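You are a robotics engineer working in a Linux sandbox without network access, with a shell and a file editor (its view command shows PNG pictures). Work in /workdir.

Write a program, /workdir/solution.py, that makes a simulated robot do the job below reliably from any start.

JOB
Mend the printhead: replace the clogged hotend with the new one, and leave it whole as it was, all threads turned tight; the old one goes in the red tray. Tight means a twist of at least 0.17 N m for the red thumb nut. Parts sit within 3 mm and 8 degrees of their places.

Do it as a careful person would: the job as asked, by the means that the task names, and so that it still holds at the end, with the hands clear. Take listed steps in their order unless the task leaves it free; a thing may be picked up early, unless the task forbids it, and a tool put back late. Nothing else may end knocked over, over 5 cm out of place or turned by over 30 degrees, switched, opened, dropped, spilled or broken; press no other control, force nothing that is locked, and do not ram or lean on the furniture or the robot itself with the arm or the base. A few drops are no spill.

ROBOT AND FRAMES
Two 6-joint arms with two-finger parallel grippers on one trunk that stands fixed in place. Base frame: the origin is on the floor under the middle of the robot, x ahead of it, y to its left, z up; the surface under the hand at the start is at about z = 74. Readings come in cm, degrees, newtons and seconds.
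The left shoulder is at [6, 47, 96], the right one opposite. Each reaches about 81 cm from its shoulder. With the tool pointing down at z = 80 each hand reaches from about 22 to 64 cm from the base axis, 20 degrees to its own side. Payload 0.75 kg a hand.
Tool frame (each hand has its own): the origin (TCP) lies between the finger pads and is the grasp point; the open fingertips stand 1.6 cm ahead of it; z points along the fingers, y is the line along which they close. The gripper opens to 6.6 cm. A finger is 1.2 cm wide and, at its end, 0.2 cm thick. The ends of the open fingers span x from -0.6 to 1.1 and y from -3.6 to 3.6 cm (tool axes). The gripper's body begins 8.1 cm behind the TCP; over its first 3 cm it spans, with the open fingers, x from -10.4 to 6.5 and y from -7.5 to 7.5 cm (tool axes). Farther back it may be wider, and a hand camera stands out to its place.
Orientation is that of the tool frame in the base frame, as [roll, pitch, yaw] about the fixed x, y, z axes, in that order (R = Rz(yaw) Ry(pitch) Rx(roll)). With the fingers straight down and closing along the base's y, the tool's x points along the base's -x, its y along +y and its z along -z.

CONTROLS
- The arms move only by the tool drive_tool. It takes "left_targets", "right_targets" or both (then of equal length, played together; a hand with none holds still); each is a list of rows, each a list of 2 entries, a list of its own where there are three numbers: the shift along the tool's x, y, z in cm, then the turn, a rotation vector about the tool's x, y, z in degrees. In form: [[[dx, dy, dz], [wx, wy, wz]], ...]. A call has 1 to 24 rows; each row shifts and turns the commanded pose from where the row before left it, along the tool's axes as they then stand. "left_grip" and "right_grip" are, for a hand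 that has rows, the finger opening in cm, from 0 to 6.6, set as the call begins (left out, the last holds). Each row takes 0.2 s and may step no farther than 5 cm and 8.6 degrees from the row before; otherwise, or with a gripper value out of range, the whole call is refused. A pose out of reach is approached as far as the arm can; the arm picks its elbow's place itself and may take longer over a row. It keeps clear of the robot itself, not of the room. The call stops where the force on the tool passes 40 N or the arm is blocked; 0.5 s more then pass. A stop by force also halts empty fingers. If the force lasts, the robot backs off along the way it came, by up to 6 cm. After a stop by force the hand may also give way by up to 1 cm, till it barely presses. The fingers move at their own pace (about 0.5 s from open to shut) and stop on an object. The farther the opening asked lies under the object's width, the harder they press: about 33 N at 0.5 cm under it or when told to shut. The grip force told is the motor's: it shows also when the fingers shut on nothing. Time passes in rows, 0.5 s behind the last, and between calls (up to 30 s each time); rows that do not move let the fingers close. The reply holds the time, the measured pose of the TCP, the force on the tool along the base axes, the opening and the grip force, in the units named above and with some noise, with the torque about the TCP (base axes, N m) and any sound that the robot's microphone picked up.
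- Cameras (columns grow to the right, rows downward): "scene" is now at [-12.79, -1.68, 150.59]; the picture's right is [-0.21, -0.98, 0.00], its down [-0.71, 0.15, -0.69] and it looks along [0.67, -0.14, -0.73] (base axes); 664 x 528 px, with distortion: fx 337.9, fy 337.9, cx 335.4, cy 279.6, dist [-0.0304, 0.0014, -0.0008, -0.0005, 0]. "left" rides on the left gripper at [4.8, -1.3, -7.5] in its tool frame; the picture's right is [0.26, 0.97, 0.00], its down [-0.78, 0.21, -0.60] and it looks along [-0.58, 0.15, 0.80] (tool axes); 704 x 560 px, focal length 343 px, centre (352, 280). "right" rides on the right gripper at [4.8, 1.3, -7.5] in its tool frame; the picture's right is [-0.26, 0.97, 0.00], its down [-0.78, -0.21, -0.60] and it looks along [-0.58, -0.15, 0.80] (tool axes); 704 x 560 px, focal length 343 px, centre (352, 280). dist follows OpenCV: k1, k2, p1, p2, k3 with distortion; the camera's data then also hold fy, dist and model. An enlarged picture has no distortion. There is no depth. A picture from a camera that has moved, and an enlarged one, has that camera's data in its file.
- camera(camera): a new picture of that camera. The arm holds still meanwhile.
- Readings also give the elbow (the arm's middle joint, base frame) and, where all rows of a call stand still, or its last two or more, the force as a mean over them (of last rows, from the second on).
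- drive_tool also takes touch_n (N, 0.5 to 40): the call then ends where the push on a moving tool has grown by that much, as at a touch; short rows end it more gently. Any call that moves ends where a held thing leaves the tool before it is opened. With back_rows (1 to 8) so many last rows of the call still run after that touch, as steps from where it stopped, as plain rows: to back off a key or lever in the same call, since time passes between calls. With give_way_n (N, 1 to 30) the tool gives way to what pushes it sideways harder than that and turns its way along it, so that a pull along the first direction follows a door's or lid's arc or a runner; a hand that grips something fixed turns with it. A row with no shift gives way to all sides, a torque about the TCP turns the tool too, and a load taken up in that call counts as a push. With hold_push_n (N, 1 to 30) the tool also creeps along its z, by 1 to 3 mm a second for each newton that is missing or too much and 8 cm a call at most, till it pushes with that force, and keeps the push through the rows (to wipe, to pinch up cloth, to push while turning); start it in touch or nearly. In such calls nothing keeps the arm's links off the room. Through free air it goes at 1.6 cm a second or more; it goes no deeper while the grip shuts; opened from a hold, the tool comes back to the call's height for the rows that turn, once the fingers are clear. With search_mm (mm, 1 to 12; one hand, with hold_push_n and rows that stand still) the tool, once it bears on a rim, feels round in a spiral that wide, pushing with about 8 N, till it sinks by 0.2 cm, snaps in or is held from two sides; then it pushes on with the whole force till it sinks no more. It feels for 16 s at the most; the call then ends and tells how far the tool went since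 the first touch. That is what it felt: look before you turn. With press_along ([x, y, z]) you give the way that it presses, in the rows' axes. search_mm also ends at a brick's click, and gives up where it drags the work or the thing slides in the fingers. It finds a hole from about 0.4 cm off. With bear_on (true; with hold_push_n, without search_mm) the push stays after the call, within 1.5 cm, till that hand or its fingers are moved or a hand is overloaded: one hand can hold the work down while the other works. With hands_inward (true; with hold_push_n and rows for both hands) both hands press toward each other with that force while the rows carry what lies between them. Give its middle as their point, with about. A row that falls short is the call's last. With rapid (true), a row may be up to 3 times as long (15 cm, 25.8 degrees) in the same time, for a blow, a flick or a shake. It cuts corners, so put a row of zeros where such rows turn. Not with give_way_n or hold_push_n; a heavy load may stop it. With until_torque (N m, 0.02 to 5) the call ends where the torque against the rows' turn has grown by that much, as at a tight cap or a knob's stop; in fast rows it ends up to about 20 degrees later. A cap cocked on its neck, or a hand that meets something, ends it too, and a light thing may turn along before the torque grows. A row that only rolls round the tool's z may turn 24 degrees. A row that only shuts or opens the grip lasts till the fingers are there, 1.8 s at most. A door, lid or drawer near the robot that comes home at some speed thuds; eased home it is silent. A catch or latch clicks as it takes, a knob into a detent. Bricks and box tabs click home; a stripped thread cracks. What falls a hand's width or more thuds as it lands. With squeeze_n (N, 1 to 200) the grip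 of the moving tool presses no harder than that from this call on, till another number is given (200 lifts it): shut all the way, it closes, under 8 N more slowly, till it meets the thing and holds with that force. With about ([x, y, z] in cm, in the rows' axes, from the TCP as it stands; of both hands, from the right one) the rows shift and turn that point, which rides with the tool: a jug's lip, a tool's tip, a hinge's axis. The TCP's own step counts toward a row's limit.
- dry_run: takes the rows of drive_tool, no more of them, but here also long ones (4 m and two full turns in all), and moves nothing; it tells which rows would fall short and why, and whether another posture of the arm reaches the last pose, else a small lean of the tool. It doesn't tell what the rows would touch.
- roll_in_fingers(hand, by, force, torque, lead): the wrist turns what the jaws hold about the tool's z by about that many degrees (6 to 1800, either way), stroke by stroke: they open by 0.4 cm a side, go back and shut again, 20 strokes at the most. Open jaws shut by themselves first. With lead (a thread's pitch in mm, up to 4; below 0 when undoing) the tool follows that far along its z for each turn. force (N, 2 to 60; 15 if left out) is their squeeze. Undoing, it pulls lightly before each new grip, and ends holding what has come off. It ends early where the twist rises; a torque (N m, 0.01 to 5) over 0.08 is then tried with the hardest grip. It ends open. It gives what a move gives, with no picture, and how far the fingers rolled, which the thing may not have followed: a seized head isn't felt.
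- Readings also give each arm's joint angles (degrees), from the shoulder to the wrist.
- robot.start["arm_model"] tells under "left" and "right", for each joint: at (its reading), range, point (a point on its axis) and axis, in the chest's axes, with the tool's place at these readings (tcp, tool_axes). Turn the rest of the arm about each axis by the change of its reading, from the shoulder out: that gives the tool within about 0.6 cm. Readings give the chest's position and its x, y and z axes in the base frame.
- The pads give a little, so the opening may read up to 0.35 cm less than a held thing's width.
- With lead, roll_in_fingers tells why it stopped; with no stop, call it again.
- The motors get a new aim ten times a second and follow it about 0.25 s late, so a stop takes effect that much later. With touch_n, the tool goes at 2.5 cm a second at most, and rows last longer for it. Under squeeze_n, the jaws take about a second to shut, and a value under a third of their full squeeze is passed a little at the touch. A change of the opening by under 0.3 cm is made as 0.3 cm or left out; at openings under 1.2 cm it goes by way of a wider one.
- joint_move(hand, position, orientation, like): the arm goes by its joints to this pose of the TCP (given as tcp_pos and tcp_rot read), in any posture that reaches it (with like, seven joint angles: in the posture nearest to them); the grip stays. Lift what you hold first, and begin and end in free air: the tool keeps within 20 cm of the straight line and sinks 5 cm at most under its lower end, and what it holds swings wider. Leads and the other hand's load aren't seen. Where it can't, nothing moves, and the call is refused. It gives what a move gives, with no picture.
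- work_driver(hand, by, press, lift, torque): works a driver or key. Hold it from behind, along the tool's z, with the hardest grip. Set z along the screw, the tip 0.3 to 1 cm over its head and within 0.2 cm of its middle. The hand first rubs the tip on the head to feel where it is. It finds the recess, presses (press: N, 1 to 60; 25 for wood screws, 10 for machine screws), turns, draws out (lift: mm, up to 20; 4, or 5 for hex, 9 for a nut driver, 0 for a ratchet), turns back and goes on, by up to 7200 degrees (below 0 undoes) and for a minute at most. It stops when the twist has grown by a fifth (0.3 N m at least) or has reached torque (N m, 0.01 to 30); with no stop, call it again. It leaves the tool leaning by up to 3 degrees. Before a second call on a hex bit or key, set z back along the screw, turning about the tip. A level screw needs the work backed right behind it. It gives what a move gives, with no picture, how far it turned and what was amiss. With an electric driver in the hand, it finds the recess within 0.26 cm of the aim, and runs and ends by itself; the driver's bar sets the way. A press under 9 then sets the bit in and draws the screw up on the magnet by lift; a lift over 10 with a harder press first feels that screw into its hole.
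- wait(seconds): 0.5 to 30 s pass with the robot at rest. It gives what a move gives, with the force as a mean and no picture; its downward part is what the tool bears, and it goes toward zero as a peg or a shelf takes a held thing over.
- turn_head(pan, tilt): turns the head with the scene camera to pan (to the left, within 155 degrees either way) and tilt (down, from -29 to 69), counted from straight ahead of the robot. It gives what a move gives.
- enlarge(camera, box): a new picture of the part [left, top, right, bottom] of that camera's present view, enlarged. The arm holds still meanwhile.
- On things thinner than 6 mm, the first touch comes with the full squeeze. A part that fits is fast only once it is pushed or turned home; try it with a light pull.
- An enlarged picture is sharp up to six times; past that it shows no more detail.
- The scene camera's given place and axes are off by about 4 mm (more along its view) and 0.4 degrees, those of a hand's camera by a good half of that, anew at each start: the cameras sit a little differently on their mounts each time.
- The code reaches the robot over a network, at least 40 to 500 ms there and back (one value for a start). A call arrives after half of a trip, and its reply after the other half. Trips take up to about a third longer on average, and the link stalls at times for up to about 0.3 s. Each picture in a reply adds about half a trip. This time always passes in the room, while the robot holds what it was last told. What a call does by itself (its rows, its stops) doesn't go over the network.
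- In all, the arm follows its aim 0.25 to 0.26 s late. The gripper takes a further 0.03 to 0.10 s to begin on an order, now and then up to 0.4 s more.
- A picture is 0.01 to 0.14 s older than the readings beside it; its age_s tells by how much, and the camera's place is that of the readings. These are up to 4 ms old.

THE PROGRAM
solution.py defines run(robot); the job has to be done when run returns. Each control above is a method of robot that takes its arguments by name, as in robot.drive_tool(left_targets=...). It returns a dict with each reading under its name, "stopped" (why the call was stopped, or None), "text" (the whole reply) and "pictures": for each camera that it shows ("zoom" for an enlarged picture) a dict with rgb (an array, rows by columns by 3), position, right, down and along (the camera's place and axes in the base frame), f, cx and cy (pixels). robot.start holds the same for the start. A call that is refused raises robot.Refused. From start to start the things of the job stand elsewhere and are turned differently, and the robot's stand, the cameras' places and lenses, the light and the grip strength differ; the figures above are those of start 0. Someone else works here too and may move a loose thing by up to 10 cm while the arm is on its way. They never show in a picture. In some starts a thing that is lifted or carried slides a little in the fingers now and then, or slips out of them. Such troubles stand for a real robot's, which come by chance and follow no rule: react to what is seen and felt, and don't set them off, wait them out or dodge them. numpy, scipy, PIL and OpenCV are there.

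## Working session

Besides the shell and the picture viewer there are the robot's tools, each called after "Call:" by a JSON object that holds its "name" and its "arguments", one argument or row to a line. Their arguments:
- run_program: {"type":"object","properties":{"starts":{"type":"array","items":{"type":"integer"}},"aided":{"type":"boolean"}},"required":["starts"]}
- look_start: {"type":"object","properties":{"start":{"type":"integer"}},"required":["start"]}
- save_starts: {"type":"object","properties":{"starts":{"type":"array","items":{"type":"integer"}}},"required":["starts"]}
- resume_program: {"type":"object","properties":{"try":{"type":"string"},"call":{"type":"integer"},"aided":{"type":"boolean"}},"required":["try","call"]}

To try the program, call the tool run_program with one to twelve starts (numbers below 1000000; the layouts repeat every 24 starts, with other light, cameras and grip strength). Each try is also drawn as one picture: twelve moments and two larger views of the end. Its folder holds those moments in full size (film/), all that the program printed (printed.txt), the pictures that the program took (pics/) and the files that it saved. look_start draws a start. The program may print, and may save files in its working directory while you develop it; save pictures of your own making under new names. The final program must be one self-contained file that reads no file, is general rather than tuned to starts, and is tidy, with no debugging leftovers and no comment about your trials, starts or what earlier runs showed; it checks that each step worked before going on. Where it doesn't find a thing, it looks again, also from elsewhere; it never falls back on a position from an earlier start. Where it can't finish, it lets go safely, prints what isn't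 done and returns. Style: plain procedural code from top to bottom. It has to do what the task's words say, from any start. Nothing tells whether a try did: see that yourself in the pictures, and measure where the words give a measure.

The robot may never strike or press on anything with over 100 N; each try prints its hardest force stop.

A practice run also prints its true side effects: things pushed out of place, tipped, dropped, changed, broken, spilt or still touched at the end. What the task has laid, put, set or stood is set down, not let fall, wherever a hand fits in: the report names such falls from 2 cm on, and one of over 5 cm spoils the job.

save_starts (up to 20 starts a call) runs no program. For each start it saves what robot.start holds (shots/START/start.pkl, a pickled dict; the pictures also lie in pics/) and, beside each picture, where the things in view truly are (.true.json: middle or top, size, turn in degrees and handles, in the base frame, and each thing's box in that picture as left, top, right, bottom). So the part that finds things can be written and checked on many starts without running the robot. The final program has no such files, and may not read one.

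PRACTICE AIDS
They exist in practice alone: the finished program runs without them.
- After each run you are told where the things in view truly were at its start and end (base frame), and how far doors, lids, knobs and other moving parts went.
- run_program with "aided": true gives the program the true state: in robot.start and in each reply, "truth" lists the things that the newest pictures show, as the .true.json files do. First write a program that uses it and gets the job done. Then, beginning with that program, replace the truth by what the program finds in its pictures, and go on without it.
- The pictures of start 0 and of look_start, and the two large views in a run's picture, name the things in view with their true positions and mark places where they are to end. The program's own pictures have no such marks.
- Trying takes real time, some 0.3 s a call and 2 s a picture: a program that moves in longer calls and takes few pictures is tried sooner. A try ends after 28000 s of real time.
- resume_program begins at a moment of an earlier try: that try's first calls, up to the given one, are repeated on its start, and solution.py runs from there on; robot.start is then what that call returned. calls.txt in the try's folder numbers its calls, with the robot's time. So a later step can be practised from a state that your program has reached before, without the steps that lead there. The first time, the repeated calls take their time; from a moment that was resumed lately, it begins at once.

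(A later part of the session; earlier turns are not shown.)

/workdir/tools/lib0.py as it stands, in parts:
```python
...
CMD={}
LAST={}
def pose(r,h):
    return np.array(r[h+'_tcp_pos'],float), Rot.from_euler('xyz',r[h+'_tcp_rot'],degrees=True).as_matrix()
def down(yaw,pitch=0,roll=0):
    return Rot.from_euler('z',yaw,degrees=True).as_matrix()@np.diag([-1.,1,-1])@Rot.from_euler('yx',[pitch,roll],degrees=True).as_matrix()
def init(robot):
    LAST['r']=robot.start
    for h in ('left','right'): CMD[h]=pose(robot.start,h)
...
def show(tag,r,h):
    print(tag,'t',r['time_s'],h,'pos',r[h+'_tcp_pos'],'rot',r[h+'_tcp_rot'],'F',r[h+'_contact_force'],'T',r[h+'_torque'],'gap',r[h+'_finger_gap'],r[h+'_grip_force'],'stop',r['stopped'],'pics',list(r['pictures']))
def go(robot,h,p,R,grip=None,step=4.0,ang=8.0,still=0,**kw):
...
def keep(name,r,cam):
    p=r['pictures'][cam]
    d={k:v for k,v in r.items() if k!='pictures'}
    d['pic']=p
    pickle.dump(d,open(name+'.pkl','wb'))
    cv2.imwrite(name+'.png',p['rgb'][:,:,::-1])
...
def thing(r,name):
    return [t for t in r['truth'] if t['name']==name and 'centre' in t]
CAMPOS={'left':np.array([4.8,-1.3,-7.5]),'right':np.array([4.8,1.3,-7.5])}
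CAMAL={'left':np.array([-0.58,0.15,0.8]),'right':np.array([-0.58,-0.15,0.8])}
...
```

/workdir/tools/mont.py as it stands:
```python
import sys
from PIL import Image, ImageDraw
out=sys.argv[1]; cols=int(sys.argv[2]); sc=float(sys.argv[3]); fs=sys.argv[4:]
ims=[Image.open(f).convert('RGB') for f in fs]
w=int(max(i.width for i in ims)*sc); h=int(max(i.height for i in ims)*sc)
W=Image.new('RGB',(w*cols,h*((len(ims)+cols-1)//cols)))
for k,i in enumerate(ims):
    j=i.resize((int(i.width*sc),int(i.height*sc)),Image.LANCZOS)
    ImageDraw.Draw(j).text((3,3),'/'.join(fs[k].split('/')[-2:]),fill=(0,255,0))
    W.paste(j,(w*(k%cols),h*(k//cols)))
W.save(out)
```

```bash
cd /workdir; cat > tools/ba0.py <<'E'
import pickle,numpy as np,cv2
from scipy.optimize import least_squares
from scipy.spatial.transform import Rotation as Rot
D='runs/003_start6/'
def L(n): return pickle.load(open(D+n+'.pkl','rb'))['pic']
# named points: pixel positions
obs={'ph0':dict(dFL=(269,115),dFR=(556,196),pFL=(249,79),pFR=(590,177),bFR=(685,148),nL=(207,438),nR=(475,502),hub=(378,352),fFL=(340,296),fFR=(448,326),fBL=(312,379),fBR=(413,405),bBL=(120,353)),
'ph1':dict(dFL=(187,228),dFR=(397,52),dBR=(615,281),pFL=(155,220),bFL=(76,217),pBR=(649,281),nL=(315,499),nR=(537,378),hub=(340,336),fFL=(260,332),fFR=(342,275),fBL=(340,393),fBR=(421,343)),
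'ph2':dict(dFR=(192,127),dBR=(540,48),dBL=(569,285),pFR=(161,108),nR=(406,251),nL=(461,452),hub=(325,341),fFR=(260,315),fFL=(291,386),fBR=(364,295),fBL=(388,370),bBL=(599,329),bFL=(252,388)),
'ph_scene':dict(dFL=(226,326),dFR=(381,349),dBR=(429,204),pFL=(209,339),pFR=(394,365),pBR=(446,198),bFL=(158,364),bFR=(432,405),bBR=(489,207),nL=(255,162),nR=(385,181),hub=(307,232))}
print('L/R in the picture may be mirrored')
yaw=-109;c=np.array([44.9,5.0,74]);Rp=Rot.from_euler('z',yaw,degrees=True).as_matrix()
for n,o in obs.items():
    p=L(n); R=np.array([p['right'],p['down'],p['along']]).T
    for k,u in o.items():
        if k[0] in 'dpb':
            d=R@[(u[0]-p['cx'])/p['f'],(u[1]-p['cy'])/p['f'],1]
            z={'d':75.7,'p':75.6,'b':75.2}[k[0]]
            P=p['position']+d*(z-p['position'][2])/d[2]
            print(n,k,np.round(Rp.T@(P-c),2))
E
python3 tools/ba0.py
```

```text
L/R in the picture may be mirrored
ph0 dFL [ 3.   -3.39  1.7 ]
ph0 dFR [-4.64 -3.01  1.7 ]
ph0 pFL [ 3.64 -4.15  1.6 ]
ph0 pFR [-5.31 -3.72  1.6 ]
ph0 bFR [-7.49 -4.93  1.2 ]
ph0 bBL [5.92 5.86 1.2 ]
ph1 dFL [ 2.59 -3.5   1.7 ]
ph1 dFR [-4.57 -3.16  1.7 ]
ph1 dBR [-4.26  5.7   1.7 ]
ph1 pFL [ 3.04 -4.21  1.6 ]
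ph1 bFL [ 4.72 -5.62  1.2 ]
ph1 pBR [-4.89  6.43  1.6 ]
ph2 dFR [-4.61 -2.85  1.7 ]
ph2 dBR [-4.36  5.7   1.7 ]
ph2 dBL [2.68 5.54 1.7 ]
ph2 pFR [-5.24 -3.43  1.6 ]
ph2 bBL [4.95 6.27 1.2 ]
ph2 bFL [ 4.51 -4.53  1.2 ]
ph_scene dFL [-4.49 -3.31  1.7 ]
ph_scene dFR [ 3.01 -3.32  1.7 ]
ph_scene dBR [3.02 5.38 1.7 ]
ph_scene pFL [-5.07 -4.08  1.6 ]
ph_scene pFR [ 3.81 -4.    1.6 ]
ph_scene pBR [3.72 5.98 1.6 ]
ph_scene bFL [-7.09 -5.56  1.2 ]
ph_scene bFR [ 5.98 -5.55  1.2 ]
ph_scene bBR [5.86 6.09 1.2 ]
```

```bash
cd /workdir; cat > tools/kin.py <<'E'
import pickle,numpy as np
from scipy.spatial.transform import Rotation as Rot
for s in (0,5,17):
  d=pickle.load(open(f'shots/{s}/start.pkl','rb'))
  for h in('left','right'):
    m=d['arm_model'][h]
    P=np.array(m['point']);A=np.array(m['axis']);at=np.array(m['at']);T=np.array(m['tcp']);X=np.array(m['tool_axes']).T
    # go to zero readings
    P=P.copy();A=A.copy()
    for j in range(7):
        if np.linalg.norm(A[j])<.5: continue
        R=Rot.from_rotvec(-at[j]*A[j]/np.linalg.norm(A[j]),degrees=True).as_matrix()
        for k in range(j+1,7): P[k]=R@(P[k]-P[j])+P[j];A[k]=R@A[k]
        T=R@(T-P[j])+P[j];X=R@X
    np.set_printoptions(precision=3,suppress=True,linewidth=200)
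    print(s,h,P.tolist().__repr__() if 0 else P.ravel(),'\n  ',A.ravel(),'\n  ',T,X.T.ravel())
    pic=d['pictures'][h]
    R=Rot.from_euler('xyz',d[h+'_tcp_rot'],degrees=True).as_matrix();p=np.array(d[h+'_tcp_pos'])
    print('   cam',R.T@(pic['position']-p),R.T@pic['right'],R.T@pic['down'],R.T@pic['along'])
E
python3 tools/kin.py
```

```text
0 left [ 6.    47.    -4.8    6.    47.    -0.     6.    47.    -0.    11.958 47.004 29.998 11.956 47.002 49.994 11.96  46.998 60.002 11.967 46.998 70.473] 
   [ 0.  0. -1. -0.  1.  0.  0.  0.  0. -0.  1. -0. -0.  0. -1. -0.  1.  0. -0.  0. -1.] 
   [11.961 46.991 79.974] [ 1.    -0.001  0.001  0.001  1.     0.    -0.001 -0.     1.   ]
   cam [ 4.793 -1.24  -7.502] [ 0.256  0.967 -0.   ] [-0.775  0.205 -0.598] [-0.578  0.153  0.802]
0 right [  6.    -47.     -4.81    6.    -47.      0.      6.    -47.      0.     11.959 -47.004  29.996  11.959 -47.003  49.991  11.961 -46.997  59.997  11.965 -47.001  70.468] 
   [ 0.  0.  1. -0.  1.  0.  0.  0.  0. -0.  1. -0.  0.  0.  1.  0.  1.  0.  0. -0.  1.] 
   [ 11.954 -46.999  79.969] [ 1.     0.001  0.001 -0.001  1.     0.    -0.001 -0.     1.   ]
   cam [ 4.856  1.272 -7.504] [-0.256  0.967 -0.001] [-0.775 -0.206 -0.598] [-0.578 -0.153  0.801]
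5 left [ 6.    47.    -4.8    6.    47.     0.     6.    47.     0.    11.954 47.003 30.003 11.957 46.994 50.004 11.959 47.    60.004 11.957 47.002 70.475] 
   [ 0.  0. -1.  0.  1.  0.  0.  0.  0.  0.  1.  0. -0.  0. -1.  0.  1.  0. -0.  0. -1.] 
   [11.949 46.999 79.977] [ 1.    -0.001  0.001  0.001  1.     0.    -0.001 -0.     1.   ]
   cam [ 4.836 -1.296 -7.524] [ 0.256  0.967 -0.002] [-0.775  0.205 -0.598] [-0.578  0.155  0.802]
5 right [  6.    -47.     -4.81    6.    -47.      0.      6.    -47.      0.     11.957 -47.002  29.998  11.961 -46.994  49.997  11.957 -46.996  59.997  11.957 -47.003  70.468] 
   [ 0.  0.  1.  0.  1.  0.  0.  0.  0.  0.  1. -0.  0.  0.  1. -0.  1. -0.  0.  0.  1.] 
   [ 11.952 -46.999  79.969] [ 1.     0.001  0.001 -0.001  1.    -0.    -0.001  0.     1.   ]
   cam [ 4.828  1.293 -7.495] [-0.255  0.967 -0.   ] [-0.776 -0.205 -0.596] [-0.577 -0.152  0.803]
17 left [ 6.    47.    -4.81   6.    47.    -0.     6.    47.    -0.    11.954 47.002 29.995 11.947 46.996 49.996 11.949 47.004 59.994 11.947 47.006 70.466] 
   [ 0.  0. -1.  0.  1.  0.  0.  0.  0.  0.  1. -0.  0. -0. -1.  0.  1. -0.  0. -0. -1.] 
   [11.938 47.007 79.967] [ 1.    -0.001  0.001  0.001  1.     0.    -0.001  0.     1.   ]
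   cam [ 4.817 -1.265 -7.508] [0.256 0.967 0.001] [-0.776  0.206 -0.596] [-0.576  0.152  0.803]
17 right [  6.    -47.     -4.8     6.    -47.      0.      6.    -47.      0.     11.956 -47.002  30.003  11.955 -47.002  50.002  11.964 -47.002  60.     11.961 -47.003  70.472] 
   [ 0.  0.  1. -0.  1.  0.  0.  0.  0. -0.  1.  0.  0. -0.  1. -0.  1.  0.  0. -0.  1.] 
   [ 11.96  -47.003  79.974] [ 1.     0.001  0.001 -0.001  1.     0.    -0.001 -0.     1.   ]
   cam [ 4.842  1.26  -7.528] [-0.258  0.966  0.001] [-0.776 -0.206 -0.596] [-0.576 -0.155  0.803]
```

```bash
cd /workdir; cat >> tools/lib0.py <<'E'
SG={'left':-1,'right':1}
def Ry(a): return Rot.from_euler('y',a,degrees=True).as_matrix()
def Rz(a): return Rot.from_euler('z',a,degrees=True).as_matrix()
def fk(h,q):
    s=SG[h]; R=Rz(s*q[0])@Ry(q[1]); p=np.array([6,-47*s,96.])+R@[5.955,0,30]
    R=R@Ry(q[2]); p=p+R@[0,0,30]; R=R@Rz(s*q[3])@Ry(q[4])@Rz(s*q[5])
    return p+R@[0,0,19.97],R
def ik(h,p,R):
    s=SG[h]; w=np.array(p)-R@[0,0,19.97]-[6,-47*s,96.]
    a=np.degrees(np.arctan2(w[1],w[0])); r=np.hypot(w[0],w[1]); d=np.linalg.norm(w)
    l1=np.hypot(5.955,30); off=np.degrees(np.arctan2(5.955,30))
    b=np.degrees(np.arccos(np.clip((d*d-l1*l1-900)/(60*l1),-1,1)))
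    q2=np.degrees(np.arctan2(r,w[2]))-np.degrees(np.arctan2(30*np.sin(np.radians(b)),l1+30*np.cos(np.radians(b))))-off
    q3=b+off
    e=Rot.from_matrix((Rz(a)@Ry(q2+q3)).T@R).as_euler('ZYZ',degrees=True)
    return np.array([s*a,q2,q3,s*e[0],e[1],s*e[2]])
def snap(robot,h,P,name,half=8,r=None):
    r=r or LAST['r']
    p,R=pose(r,h)
    c=p+R@CAMPOS[h]; 
    A=np.array([[0.256*-SG[h],0.967,0],[-0.775,0.205*-SG[h],-0.598],[-0.578,0.153*-SG[h],0.802]])
    d=A@R.T@(np.array(P)-c); u=np.array([352,280])+342.9*d[:2]/d[2]; s=342.9*half/d[2]
    z=robot.enlarge(camera=h,box=[int(max(0,u[0]-s)),int(max(0,u[1]-s*0.8)),int(min(704,u[0]+s)),int(min(560,u[1]+s*0.8))])
    z.update({k:v for k,v in r.items() if k.startswith(h)}); z['cmd']=CMD[h]
    keep(name,z,'zoom')
E
cat tools/lib0.py > solution.py; cat >> solution.py <<'E'
def run(robot):
    init(robot)
    s=robot.start
    P=np.array(thing(s,'printhead')[0]['centre']); yaw=thing(s,'printhead')[0]['yaw']
    r=go(robot,'right',[30,-35,103],down(0))
    h='left'
    y0=yaw+90
    R=down(y0-20,15)
    p=np.array(P)-R@(CAMPOS[h]+CAMAL[h]*21)
    go(robot,h,p,R); snap(robot,h,P,'a00')
    k=1
    q0=ik(h,p,R); print('q0',q0)
    for j in range(6):
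        for sg in (1,-1):
            q=q0.copy(); q[j]+=sg*(4 if j<3 else 8)
            go(robot,h,*fk(h,q))
            r=go(robot,h,p,R); print('  J',j,sg,'dq',np.round(ik(h,*pose(r,h))-q0,2)); snap(robot,h,P,'a%02d'%k); k+=1
    r=robot.wait(seconds=3); print('  wait dq',np.round(ik(h,*pose(r,h))-q0,2)); print(r['text'])
    # small steps
    for d in ([0.1,0,0],[-0.1,0,0],[0,0,0.1],[0,0,-0.1]):
        for i in range(8):
            p=p+d
            r=go(robot,h,p,R); print('  small',d,np.round(pose(r,h)[0]-p,2),'dq',np.round(ik(h,*pose(r,h))-ik(h,p,R),2))
    k=0
    for a,t in [(0,30),(-60,30),(-120,30),(-180,30),(-180,0),(-120,-15),(-60,-20),(0,-20)]:
        R=down(y0+a,t); p=np.array(P)-R@(CAMPOS[h]+CAMAL[h]*22)
        q=ik(h,p,R); print('q',q)
        if q[2]<25: continue
        go(robot,h,p,R); snap(robot,h,P,'b%02d'%k); k+=1
    go(robot,h,[38,33,84],down(0))
    for g in (6.6,4,2.4,1.0,0):
        r=go(robot,h,[38,33,84],down(0),grip=g,still=3)
        z=robot.camera(camera=h); z.update({k:v for k,v in r.items() if k.startswith(h)}); keep('g%d'%(g*10),z,h)
    # push test
    Rp=Rz(yaw)
    R=down(y0)
    a=P*[1,1,0]+Rp@[-9,-3,0]
    go(robot,h,a+[0,0,86],R)
    go(robot,h,a+[0,0,78],R)
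    r=go(robot,h,a+[0,0,73],R,touch_n=5)
    print(r['text'])
    z=r[h+'_tcp_pos'][2]
    r=robot.drive_tool(left_targets=[[[0,0,-0.5],[0,0,0]]]); show('up',r,h)
    for i in range(9):
        d=R.T@Rp@[0.5,0,0]
        r=robot.drive_tool(left_targets=[[d.tolist(),[0,0,0]]]); show('push',r,h)
    robot.drive_tool(left_targets=[[(-4*d).tolist(),[0,0,0]],[[0,0,-4],[0,0,0]],[[0,0,-4],[0,0,0]]])
E
```

```text
(no output)
```

Call:
{"name": "run_program", "arguments": {
  "starts": [1],
  "aided": true
}}

```text
start 1: the program ran to its end; ended at 102 s after 109 calls; force stops 0; side effects: none; picture: runs/004_start1/film.png
truly, at the start (base frame, cm): printhead middle [38.2, 3.9, 77.1], turned -51.0 degrees; new hotend middle [36.0, 35.4, 75.7], turned 39.0 degrees; fan cover middle [38.1, 3.9, 78.1], turned -51.0 degrees; red thumb nut middle [37.4, 7.2, 80.6], turned -51.0 degrees; red thumb nut middle [41.3, 2.4, 80.6], turned -51.0 degrees; clogged hotend middle [37.5, 3.4, 77.4], turned -51.0 degrees; red tray top [44.9, -19.3, 74.4], turned -56.0 degrees; spares board middle [36.3, 33.9, 75.1], turned -101.0 degrees; red tray middle [44.9, -19.3, 75.2], turned -56.0 degrees
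truly, at the end (base frame, cm): printhead middle [38.2, 3.9, 77.1], turned -51.0 degrees; new hotend middle [36.0, 35.4, 75.7], turned 39.0 degrees; fan cover middle [38.1, 3.9, 78.1], turned -51.0 degrees; red thumb nut middle [37.4, 7.2, 80.6], turned -51.0 degrees; red thumb nut middle [41.3, 2.4, 80.6], turned -51.0 degrees; clogged hotend middle [37.5, 3.4, 77.4], turned -51.0 degrees; red tray top [44.9, -19.3, 74.4], turned -56.0 degrees; printhead leaflet middle [73.4, 4.4, 87.3], turned -76.0 degrees; spares board middle [36.3, 33.9, 75.1], turned -101.0 degrees; red tray middle [44.9, -19.3, 75.2], turned -56.0 degrees; orange t-shirt middle [61.1, -52.2, 77.6], its own corners (two of the hem, then the upper outer ends) [[61.5, -60.1, 74.5], [60.7, -52.9, 74.5], [70.9, -47.3, 74.5], [53.4, -57.7, 74.5]], the middle of its top edge [63.3, -43.8, 74.9], 21% lying open
ft hand): the force on the tool changed by as much as was asked; the commanded pose now lies on the row's line, as far along as the tool got pics []
time_s: 91.7
left_tcp_pos: [49.15, 5.06, 75.6]
left_tcp_rot: [165.0, -20.0, -30.8]
left_contact_force: [3.6, -3.5, 2.4]
left_torque: [-0.01, -0.13, -0.05]
left_finger_gap: 0.0
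left_grip_force: 25.2
left_joint angles: [40.4, 52.0, 0.0, 70.3, 19.3, 37.1, 173.6]
left_elbow: [26.79, 29.3, 109.81]
right_tcp_pos: [29.97, -34.91, 102.82]
right_tcp_rot: [179.9, -0.4, -179.9]
right_contact_force: [2.4, 0.3, 2.1]
right_torque: [-0.01, 0.12, 0.03]
right_finger_gap: 6.59
right_grip_force: 0.0
right_joint angles: [26.5, -16.5, 0.0, 113.5, 0.3, 83.3, 26.3]
right_elbow: [3.51, -48.18, 126.51]
left joints allow a turn about the tool's z of: [350.0, 0.0]
chest position: [-0.01, -0.0, 96.0]
chest axes: [[1.0, 0.0, 0.0001], [0.0, 1.0, 0.0], [-0.0001, 0.0, 1.0]]
head pan, tilt: [14.9, 45.4]
stopped in row 2 (left hand): the force on the tool changed by as much as was asked; the commanded pose now lies on the row's line, as far along as the tool got
up t 92.6 left pos [48.97, 5.22, 75.6] rot [165.1, -19.7, -30.8] F [9.4, -7.8, -3.3] T [-0.12, -0.21, 0.04] gap 0.0 25.5 stop None pics []
push t 93.5 left pos [48.96, 5.24, 75.59] rot [165.0, -19.8, -31.1] F [5.7, -7.3, -2.5] T [-0.03, -0.2, 0.03] gap 0.0 26.3 stop None pics []
push t 94.4 left pos [48.96, 5.26, 75.59] rot [164.9, -19.9, -31.5] F [5.2, -7.2, -2.4] T [-0.05, -0.23, 0.01] gap 0.0 25.6 stop None pics []
push t 95.3 left pos [48.97, 5.33, 75.59] rot [164.9, -19.9, -31.8] F [7.6, -10.0, -0.2] T [0.0, 0.11, -0.07] gap 0.0 26.2 stop None pics []
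push t 96.2 left pos [48.97, 5.37, 75.58] rot [164.9, -20.1, -32.2] F [6.2, -9.0, -0.8] T [0.06, 0.07, -0.1] gap 0.0 25.7 stop None pics []
push t 97.1 left pos [48.99, 5.39, 75.59] rot [164.8, -20.2, -32.5] F [3.9, -8.6, 0.3] T [0.0, -0.06, -0.01] gap 0.0 26.0 stop None pics []
push t 98.0 left pos [49.0, 5.41, 75.58] rot [164.6, -20.3, -32.8] F [4.8, -9.5, 1.7] T [0.04, 0.14, -0.09] gap 0.0 25.6 stop None pics []
push t 98.9 left pos [49.04, 5.46, 75.58] rot [164.6, -20.4, -33.2] F [1.6, -9.2, 3.3] T [-0.06, -0.07, -0.05] gap 0.0 25.4 stop None pics []
push t 99.8 left pos [49.07, 5.49, 75.58] rot [164.5, -20.5, -33.4] F [2.7, -10.6, 2.9] T [-0.01, 0.05, -0.08] gap 0.0 26.0 stop None pics []
push t 100.7 left pos [49.16, 5.64, 75.57] rot [164.4, -20.6, -33.7] F [-0.9, -8.3, 4.4] T [-0.09, -0.17, 0.0] gap 0.0 25.6 stop None pics []
```

```bash
cd /workdir; grep -E "^  J|small|wait|^q" runs/004_start1/printed.txt | cut -c1-150; grep -E "^go" runs/004_start1/printed.txt | tail -18 | cut -c1-220
```

```text
q0 [53.37920152 47.24523117 51.78867597 14.32128869 85.73946317 70.71141451]
  J 0 1 dq [-0.32  0.2  -0.06 -0.5   0.1   0.08]
  J 0 -1 dq [ 0.33  0.26 -0.54 -0.63  0.55  0.25]
  J 1 1 dq [-0.06  2.09 -0.58 -0.47  0.58  0.09]
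  J 1 -1 dq [-0.06  0.22 -0.43 -0.43  0.5   0.03]
  J 2 1 dq [-0.04  0.32 -0.33 -0.51  0.56  0.1 ]
  J 2 -1 dq [-0.04  0.35 -1.26 -0.53  0.53  0.12]
  J 3 1 dq [-0.07  0.37 -0.64 -0.13  0.32  0.11]
  J 3 -1 dq [-0.01  0.39 -0.65 -1.08  0.28  0.23]
  J 4 1 dq [-0.04  0.42 -0.65 -0.48  0.67  0.15]
  J 4 -1 dq [-0.03  0.41 -0.71 -0.52 -0.36  0.27]
  J 5 1 dq [-0.02  0.5  -0.87 -0.55  0.39  0.5 ]
  J 5 -1 dq [-0.03  0.39 -0.42 -0.36  0.15 -0.09]
  wait dq [-0.03  0.43 -0.43 -0.36  0.12 -0.09]
  small [0.1, 0, 0] [ 0.06  0.03 -0.22] dq [ 0.06  0.26 -0.11 -0.35 -0.05 -0.05]
  small [0.1, 0, 0] [-0.02  0.05 -0.22] dq [ 0.11  0.05  0.28 -0.34 -0.26  0.05]
  small [0.1, 0, 0] [-0.07  0.06 -0.1 ] dq [ 0.16  0.01  0.13 -0.38  0.03  0.04]
  small [0.1, 0, 0] [-0.14  0.01 -0.08] dq [ 0.27 -0.14  0.35 -0.43 -0.19  0.14]
  small [0.1, 0, 0] [-0.08 -0.   -0.04] dq [ 0.22 -0.03  0.07 -0.43 -0.01  0.13]
  small [0.1, 0, 0] [-0.16 -0.02 -0.05] dq [ 0.3  -0.12  0.26 -0.43 -0.13  0.18]
  small [0.1, 0, 0] [-0.1   0.02 -0.04] dq [ 0.22 -0.14  0.28 -0.42 -0.13  0.21]
  small [0.1, 0, 0] [-0.1   0.08 -0.09] dq [ 0.18 -0.29  0.66 -0.42 -0.37  0.21]
  small [-0.1, 0, 0] [ 0.    0.08 -0.09] dq [ 0.1  -0.11  0.31 -0.42 -0.19  0.17]
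  small [-0.1, 0, 0] [ 0.1   0.08 -0.09] dq [ 0.02  0.07 -0.03 -0.43 -0.02  0.13]
  small [-0.1, 0, 0] [ 0.2   0.08 -0.09] dq [-0.06  0.25 -0.37 -0.44  0.16  0.09]
  small [-0.1, 0, 0] [ 0.22  0.02 -0.08] dq [-0.04  0.45 -0.76 -0.45  0.36  0.06]
  small [-0.1, 0, 0] [ 0.25  0.08 -0.27] dq [-0.11  0.67 -0.79 -0.43  0.42 -0.05]
  small [-0.1, 0, 0] [ 0.29  0.03 -0.32] dq [-0.1   0.98 -1.27 -0.46  0.68  0.  ]
  small [-0.1, 0, 0] [ 0.33  0.04 -0.4 ] dq [-0.14  1.05 -1.26 -0.47  0.6  -0.05]
  small [-0.1, 0, 0] [ 0.31  0.16 -0.7 ] dq [-0.19  1.25 -1.02 -0.48  0.56 -0.01]
  small [0, 0, 0.1] [ 0.17  0.21 -0.91] dq [-0.12  1.21 -0.53 -0.44  0.32 -0.06]
  small [0, 0, 0.1] [ 0.17  0.21 -1.01] dq [-0.12  1.26 -0.42 -0.44  0.17 -0.1 ]
  small [0, 0, 0.1] [ 0.17  0.21 -1.11] dq [-0.12  1.3  -0.31 -0.43  0.02 -0.14]
  small [0, 0, 0.1] [ 0.17  0.21 -1.21] dq [-0.12  1.32 -0.15 -0.42 -0.17 -0.09]
  small [0, 0, 0.1] [ 0.1   0.26 -1.31] dq [-0.09  1.52 -0.31 -0.44  0.17  0.03]
  small [0, 0, 0.1] [ 0.09  0.26 -1.29] dq [-0.08  1.48 -0.28 -0.44  0.18  0.04]
  small [0, 0, 0.1] [ 0.07  0.27 -1.35] dq [-0.07  1.45 -0.1  -0.44  0.03  0.01]
  small [0, 0, 0.1] [ 0.09  0.25 -1.36] dq [-0.08  1.53 -0.23 -0.44  0.08  0.02]
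  small [0, 0, -0.1] [ 0.1   0.24 -1.24] dq [-0.08  1.52 -0.45 -0.44  0.3   0.07]
  small [0, 0, -0.1] [ 0.1   0.24 -1.14] dq [-0.08  1.48 -0.56 -0.45  0.45  0.11]
  small [0, 0, -0.1] [ 0.11  0.22 -1.04] dq [-0.08  1.43 -0.66 -0.43  0.53  0.05]
  small [0, 0, -0.1] [ 0.13  0.2  -0.94] dq [-0.06  1.34 -0.7  -0.49  0.52  0.1 ]
  small [0, 0, -0.1] [ 0.14  0.16 -0.84] dq [-0.05  1.4  -1.03 -0.49  0.77  0.18]
  small [0, 0, -0.1] [ 0.2   0.12 -0.83] dq [-0.07  1.28 -0.82 -0.49  0.39  0.14]
  small [0, 0, -0.1] [ 0.23  0.09 -0.75] dq [-0.09  1.27 -0.96 -0.46  0.44  0.16]
  small [0, 0, -0.1] [ 0.24  0.07 -0.65] dq [-0.09  1.29 -1.19 -0.46  0.64  0.22]
q [44.81579124 48.44132745 49.84620718 29.892015   85.8981589  80.51372872]
q [ 50.7784006   68.57276319  11.22727054  17.75587611 125.48410386
q [ 58.52661785  68.32787107  11.22727054 -13.97643147 127.68889907
q [ 62.19197601  40.02746674  65.47959814 -29.68498252  82.06657021
q [ 44.54023329  38.5286814   68.10885882  -0.          73.36245978
q [ 45.33549293  19.62296853 107.66018434  13.24382761  41.19951415
q [ 68.89507156  24.00111943 103.70857107 -22.81719601  40.87020666
q [ 70.60837362  61.93645103  32.31610993 -18.81475018  92.5666318
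go [34.34  0.61 88.19] t 62.4 left pos [34.54, 0.73, 87.36] rot [179.0, -14.8, -160.7] F [7.1, -10.5, 0.8] T [0.11, 0.19, -0.03] gap 6.59 0.0 stop None pics []
go [34.34  0.61 88.09] t 63.3 left pos [34.57, 0.7, 87.34] rot [179.1, -14.8, -160.7] F [7.0, -9.7, -0.4] T [0.11, 0.17, -0.06] gap 6.59 0.0 stop None pics []
go [34.34  0.61 87.99] t 64.2 left pos [34.58, 0.68, 87.34] rot [179.1, -14.8, -160.7] F [5.7, -8.7, 1.1] T [0.18, 0.16, -0.02] gap 6.59 0.0 stop None pics []
go [38.03  1.19 89.83] t 65.7 left pos [38.29, 1.39, 89.79] rot [180.0, -29.3, -141.3] F [1.6, -0.9, 0.8] T [0.19, 0.08, -0.12] gap 6.59 0.0 stop None pics []
go [38.37  6.61 89.83] t 69.2 left pos [38.48, 4.04, 88.82] rot [-179.0, -28.8, -57.5] F [5.4, -7.1, -1.5] T [0.18, 0.15, -0.11] gap 6.59 0.0 stop None pics []
go [43.13 10.46 87.2 ] t 70.6 left pos [39.73, 2.31, 88.81] rot [-179.9, -18.7, -57.8] F [-5.6, 7.7, -0.8] T [-0.15, -0.09, -0.09] gap 6.59 0.1 stop None pics []
go [34.61 13.76 84.8 ] t 71.8 left pos [39.84, 2.47, 88.66] rot [179.5, -18.1, -57.1] F [-5.6, 8.6, 0.2] T [-0.12, -0.23, -0.18] gap 6.59 0.0 stop None pics []
go [27.28  5.95 83.87] t 73.0 left pos [40.53, 2.99, 88.61] rot [176.9, -18.3, -53.8] F [2.8, -1.9, 1.9] T [0.21, 0.03, -0.17] gap 6.59 0.0 stop None pics []
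go [30.96 -4.54 83.87] t 74.4 left pos [41.01, 4.51, 87.12] rot [171.1, -17.0, -46.6] F [4.9, -5.3, -0.4] T [0.19, 0.09, -0.2] gap 6.59 0.1 stop None pics []
go [38. 33. 84.] t 76.3 left pos [31.25, 4.18, 83.19] rot [176.3, -23.2, -58.1] F [5.5, -6.2, -3.4] T [0.18, 0.07, -0.14] gap 6.59 0.1 stop None pics []
go [38. 33. 84.] t 77.8 left pos [31.25, 4.2, 83.18] rot [176.4, -23.3, -58.1] F [5.0, -7.8, -2.7] T [0.19, 0.07, -0.22] gap 6.59 0.0 stop None pics []
go [38. 33. 84.] t 79.8 left pos [31.28, 4.31, 83.17] rot [176.8, -23.3, -58.6] F [5.0, -7.1, -3.2] T [0.15, 0.09, -0.16] gap 4.0 0.0 stop None pics []
go [38. 33. 84.] t 81.8 left pos [31.29, 4.31, 83.17] rot [176.8, -23.3, -58.6] F [5.4, -5.5, -4.1] T [0.04, -0.01, -0.2] gap 2.4 0.0 stop None pics []
go [38. 33. 84.] t 83.9 left pos [31.3, 4.32, 83.17] rot [176.9, -23.3, -58.7] F [4.5, -3.8, -4.2] T [-0.03, -0.03, -0.15] gap 0.99 0.1 stop None pics []
go [38. 33. 84.] t 85.9 left pos [31.31, 4.33, 83.17] rot [177.0, -23.3, -58.7] F [4.2, -5.2, -4.4] T [0.06, -0.03, -0.15] gap 0.0 25.5 stop None pics []
go [30.2   9.01 86.  ] t 87.9 left pos [47.15, 9.8, 85.94] rot [165.1, -20.1, -30.2] F [-6.1, 5.2, 0.3] T [0.0, -0.26, -0.11] gap 0.0 26.1 stop None pics []
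go [30.2   9.01 78.  ] t 89.0 left pos [48.19, 6.6, 78.73] rot [165.0, -19.6, -30.5] F [-5.9, 5.3, 1.6] T [0.16, 0.08, -0.26] gap 0.0 25.7 stop None pics []
go [30.2   9.01 73.  ] t 91.7 left pos [49.15, 5.06, 75.6] rot [165.0, -20.0, -30.8] F [3.6, -3.5, 2.4] T [-0.01, -0.13, -0.05] gap 0.0 25.2 stop stopped in row 2 (left hand): the force on the tool changed by as much as 
```

```bash
cd /workdir/runs/004_start1; ls *.png | tr '\n' ' '; python3 ../../tools/mont.py ../../view/a.png 3 0.7 a00.png b00.png b01.png g66.png g24.png g0.png
```

```text
a00.png a01.png a02.png a03.png a04.png a05.png a06.png a07.png a08.png a09.png a10.png a11.png a12.png b00.png b01.png b02.png b03.png b04.png b05.png film.png g0.png g10.png g24.png g40.png g66.png 
```

View /workdir/view/a.png

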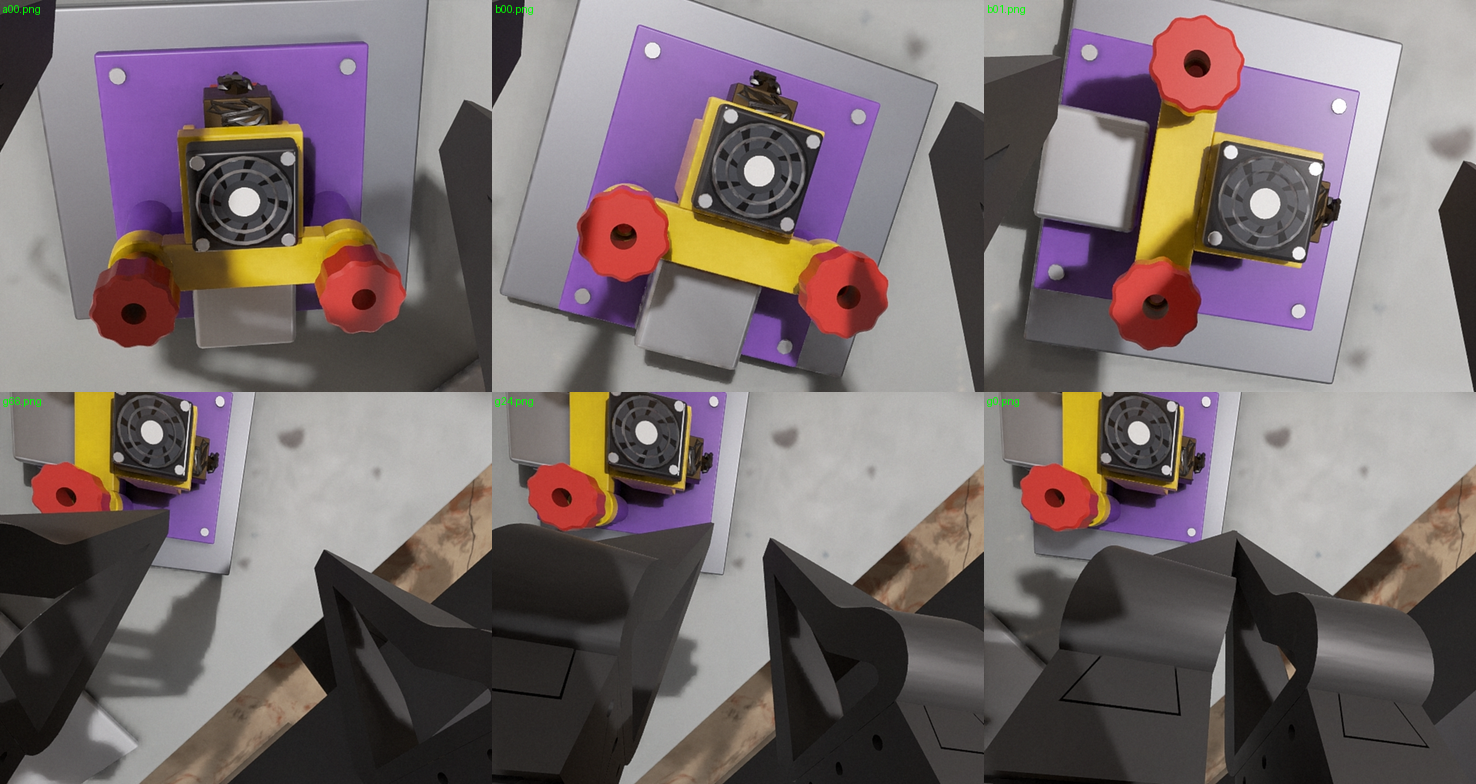

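```bash
cd /workdir; cat > tools/ba1.py <<'E'
import pickle,numpy as np,cv2,sys
from scipy.optimize import least_squares
from scipy.spatial.transform import Rotation as Rot
np.set_printoptions(precision=3,suppress=True,linewidth=200)
def L(n): return pickle.load(open('runs/'+n+'.pkl','rb'))['pic']
def sc(d,ox,oy,s=0.7): return {k:((v[0]-ox)/s,(v[1]-oy)/s) for k,v in d.items()}
# P = +x of the printhead, M = -x ; F = nozzle side (-y)
obs={'003_start6/ph0':dict(dFP=(269,115),dFM=(556,196),pFP=(249,79),pFM=(590,177),bFM=(685,148),nP=(207,438),nM=(475,502),hub=(378,352),fFP=(340,296),fFM=(448,326),fBP=(312,379),fBM=(413,405),bBP=(120,353)),
'003_start6/ph1':dict(dFM=(187,228),dFP=(397,52),dBP=(615,281)),
'003_start6/ph_scene':dict(dFM=(226,326),dFP=(381,349),dBP=(429,204),pFM=(209,339),pFP=(394,365),pBP=(446,198),bFM=(158,364),bFP=(432,405),bBP=(489,207),nM=(255,162),nP=(385,181),hub=(307,232)),
'004_start1/b00':sc(dict(dFP=(652,50),dFM=(858,117),dBP=(582,296),dBM=(784,347),nP=(623,236),nM=(848,296),hub=(759,171),fFP=(731,117),fFM=(811,141),fBP=(706,201),fBM=(787,224),bFM=(937,84),bBP=(501,291),bBM=(839,375),pFP=(637,25),pFM=(880,103)),492,0),
'004_start1/b01':sc(dict(dBP=(1089,52),dFP=(1339,106),dFM=(1298,311),dBM=(1056,272),nP=(1197,64),nM=(1155,307),hub=(1265,203),fBP=(1231,152),fFP=(1315,169),fBM=(1214,238),fFM=(1298,253),bFP=(1402,44),bFM=(1332,383),bBM=(1025,339),pFP=(1360,91),pFM=(1312,330)),984,0),
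'004_start1/a00':sc(dict(dFP=(117,76),dFM=(348,66),nP=(133,313),nM=(363,299),hub=(244,201),fFP=(197,163),fFM=(288,159),fBP=(202,245),fBM=(289,241),pFP=(95,55),pFM=(368,44)),0,0)}
obs['003_start6/ph1']=dict(dFP=(187,228),dFM=(397,52),dBM=(615,281),pFP=(155,220),bFP=(76,217),pBM=(649,281),nP=(315,499),nM=(537,378),hub=(340,336),fFP=(260,332),fFM=(342,275),fBP=(340,393),fBM=(421,343))
obs['003_start6/ph2']=dict(dFM=(192,127),dBM=(540,48),dBP=(569,285),pFM=(161,108),nM=(406,251),nP=(461,452),hub=(325,341),fFM=(260,315),fFP=(291,386),fBM=(364,295),fBP=(388,370),bBP=(599,329),bFP=(252,388))
def model(m):
    dx,dF,dB,dz,px,pF,pB,pz,bz,ny,hy,hz,f,fz=m
    P={}
    for s,k in((1,'P'),(-1,'M')):
        P['dF'+k]=(s*dx,dF,dz);P['dB'+k]=(s*dx,dB,dz);P['pF'+k]=(s*px,pF,pz);P['pB'+k]=(s*px,pB,pz)
        P['bF'+k]=(s*6.5,-5.8,bz);P['bB'+k]=(s*6.5,5.8,bz);P['n'+k]=(s*3.1,ny,7.7)
        P['fF'+k]=(s*f,hy-f,fz);P['fB'+k]=(s*f,hy+f,fz)
    P['hub']=(0,hy,hz);return P
m0=[3.7,-3.6,5.1,1.7,4.4,-4.2,5.8,1.6,1.2,1.4,-1.2,6.4,1.1,6.4]
pics={n:L(n) for n in obs};x0=list(m0)
for n,o in obs.items():
    p=pics[n];M=model(m0);K=np.array([[p['f'],0,p['cx']],[0,p['f'],p['cy']],[0,0,1]])
    ok,rv,tv=cv2.solvePnP(np.array([M[k] for k in o],float),np.array(list(o.values()),float),K,None,flags=cv2.SOLVEPNP_SQPNP)
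    x0+=list(rv.ravel())+list(tv.ravel())
def res(x):
    M=model(x[:14]);r=[]
    for i,(n,o) in enumerate(obs.items()):
        p=pics[n];v=x[14+6*i:20+6*i]
        X=Rot.from_rotvec(v[:3]).apply([M[k] for k in o])+v[3:]
        r.append((X[:,:2]/X[:,2:]*p['f']+[p['cx'],p['cy']]-np.array(list(o.values()))).ravel())
    return np.concatenate(r)
s=least_squares(res,x0,loss='soft_l1');print(dict(zip('dx,dF,dB,dz,px,pF,pB,pz,bz,ny,hy,hz,f,fz'.split(','),np.round(s.x[:14],3).tolist())));print(np.std(s.fun),np.abs(s.fun).max())
E
python3 tools/ba1.py
```

```text
{'dx': 3.741, 'dF': -3.762, 'dB': 4.941, 'dz': 1.737, 'px': 4.399, 'pF': -4.43, 'pB': 5.62, 'pz': 1.556, 'bz': 0.877, 'ny': 1.333, 'hy': -1.172, 'hz': 6.409, 'f': 1.204, 'fz': 6.468}
0.8105227883673183 6.11485342874991
```

```bash
cd /workdir
python3 - <<'E'
import cv2,numpy as np
ims=[]
for g in (66,24):
    im=cv2.imread(f'/workdir/runs/004_start1/g{g}.png').astype(float)/255
    im=(im**0.6*255).astype(np.uint8)[140:]
    im=cv2.resize(im,None,fx=1.6,fy=1.6,interpolation=cv2.INTER_CUBIC)
    ims.append(im)
cv2.imwrite('/workdir/view/a.png',np.vstack(ims))
E
```

```text
(no output)
```

View /workdir/view/a.png

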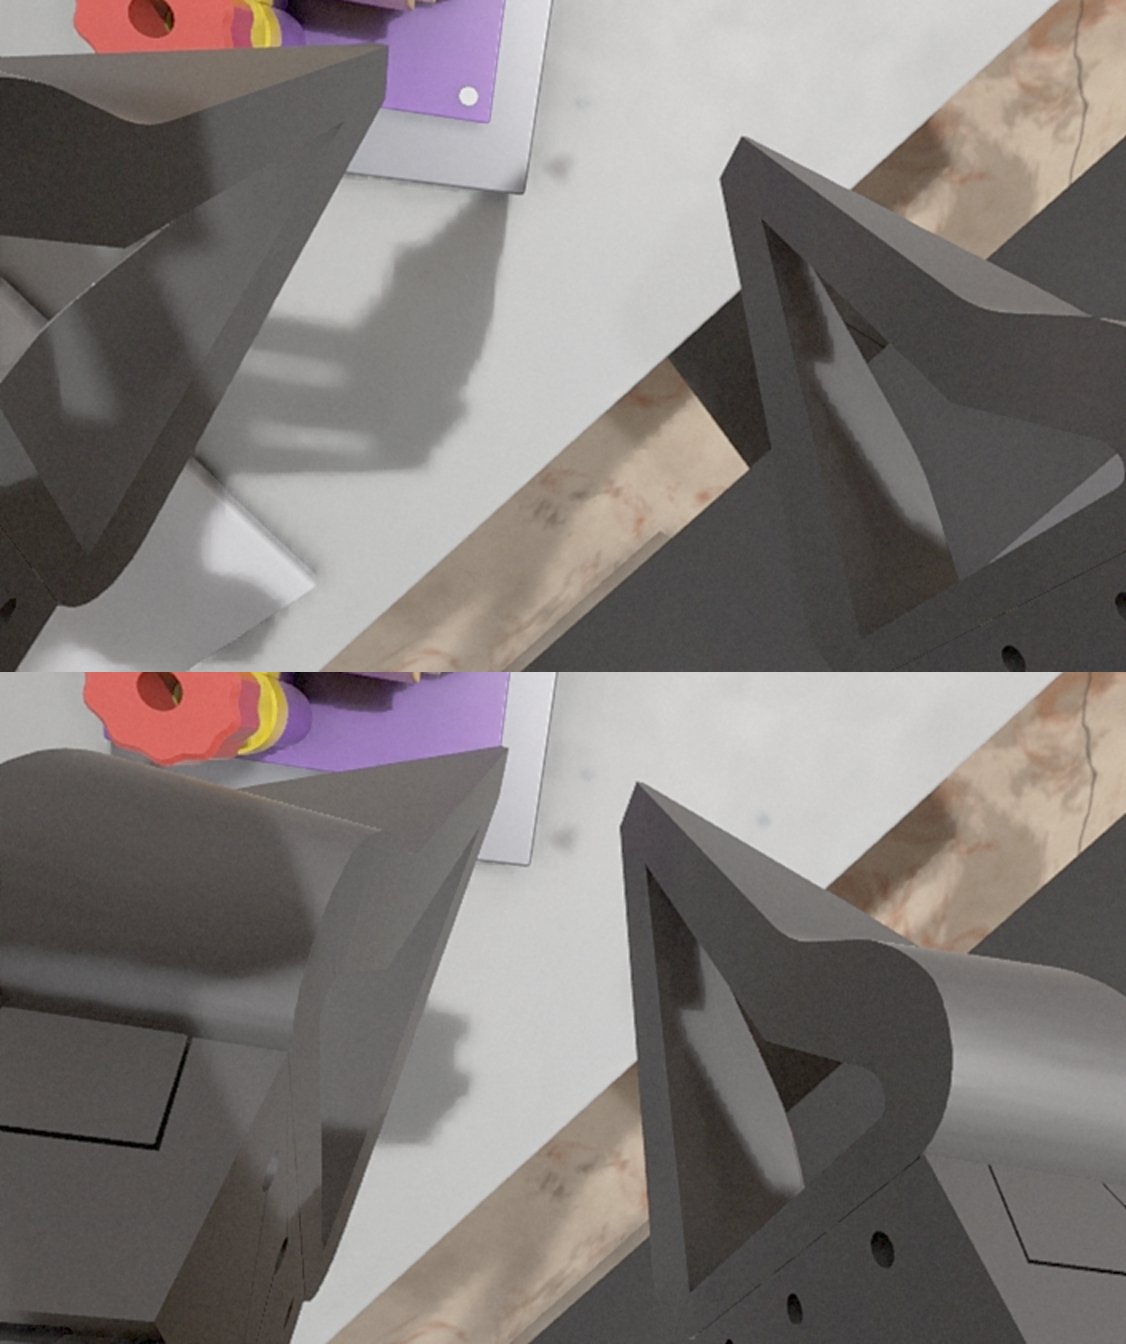

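```bash
cd /workdir; cat > tools/fing.py <<'E'
import numpy as np
from scipy.optimize import least_squares
np.set_printoptions(precision=2,suppress=True)
A=np.array([[0.256,0.967,0],[-0.776,0.205,-0.597],[-0.577,0.153,0.802]]);C=np.array([4.82,-1.27,-7.51])
def tri(name,obs):
    def res(X):
        r=[]
        for g,s,u in obs:
            d=A@(np.array([X[0],s*(X[1]+g/2),X[2]])-C); r+=list(np.array([352,280])+342.9*d[:2]/d[2]-np.array([u[0]/1.6,u[1]/1.6+140]))
        return r
    s=least_squares(res,[0,0,0]);print(name,s.x,s.fun)
tri('tipA',[(6.59,-1,(388,45)),(6.59,1,(743,137)),(2.4,-1,(508,76)),(2.4,1,(638,110))])
tri('tipB',[(6.59,-1,(385,102)),(6.59,1,(721,179)),(2.4,-1,(499,125)),(2.4,1,(620,157))])
tri('hole tip',[(6.59,-1,(343,123)),(6.59,1,(763,219)),(2.4,-1,(477,151)),(2.4,1,(647,193))])
tri('hole back',[(6.59,-1,(88,553)),(6.59,1,(864,636)),(2.4,-1,(323,583)),(2.4,1,(690,620))])
tri('knee',[(6.59,-1,(150,123)),(6.59,1,(985,311)),(2.4,1,(792,268))])
tri('hump',[(6.59,1,(1100,320)),(2.4,1,(880,268)),(2.4,-1,(380,158))])
tri('inner hump',[(6.59,1,(1122,465)),(2.4,1,(884,430))])
E
python3 tools/fing.py
```

```text
tipA [0.91 0.07 2.04] [ 1.2   1.24  0.06 -0.96 -0.23  0.3   1.76 -0.1 ]
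tipB [-0.1   0.04  1.98] [ 1.14 -0.73 -0.37  0.25 -0.28  1.35  1.54 -0.41]
hole tip [0.2  0.3  0.35] [ 1.02  0.11 -0.52 -0.71 -0.04  1.36  2.24 -0.27]
hole back [-1.76  0.83 -5.23] [ 3.43  2.92 -0.38  0.11 -0.39 -1.24  4.94 -0.44]
knee [ 2.01  0.65 -3.5 ] [ 2.24  3.7  -0.48 -2.64  5.37 -0.34]
hump [ 2.64  0.8  -4.17] [-1.77 -2.17  3.28  1.32  0.96  1.11]
inner hump [ 2.01  0.66 -5.23] [-0.28  1.64  0.26 -1.52]
```

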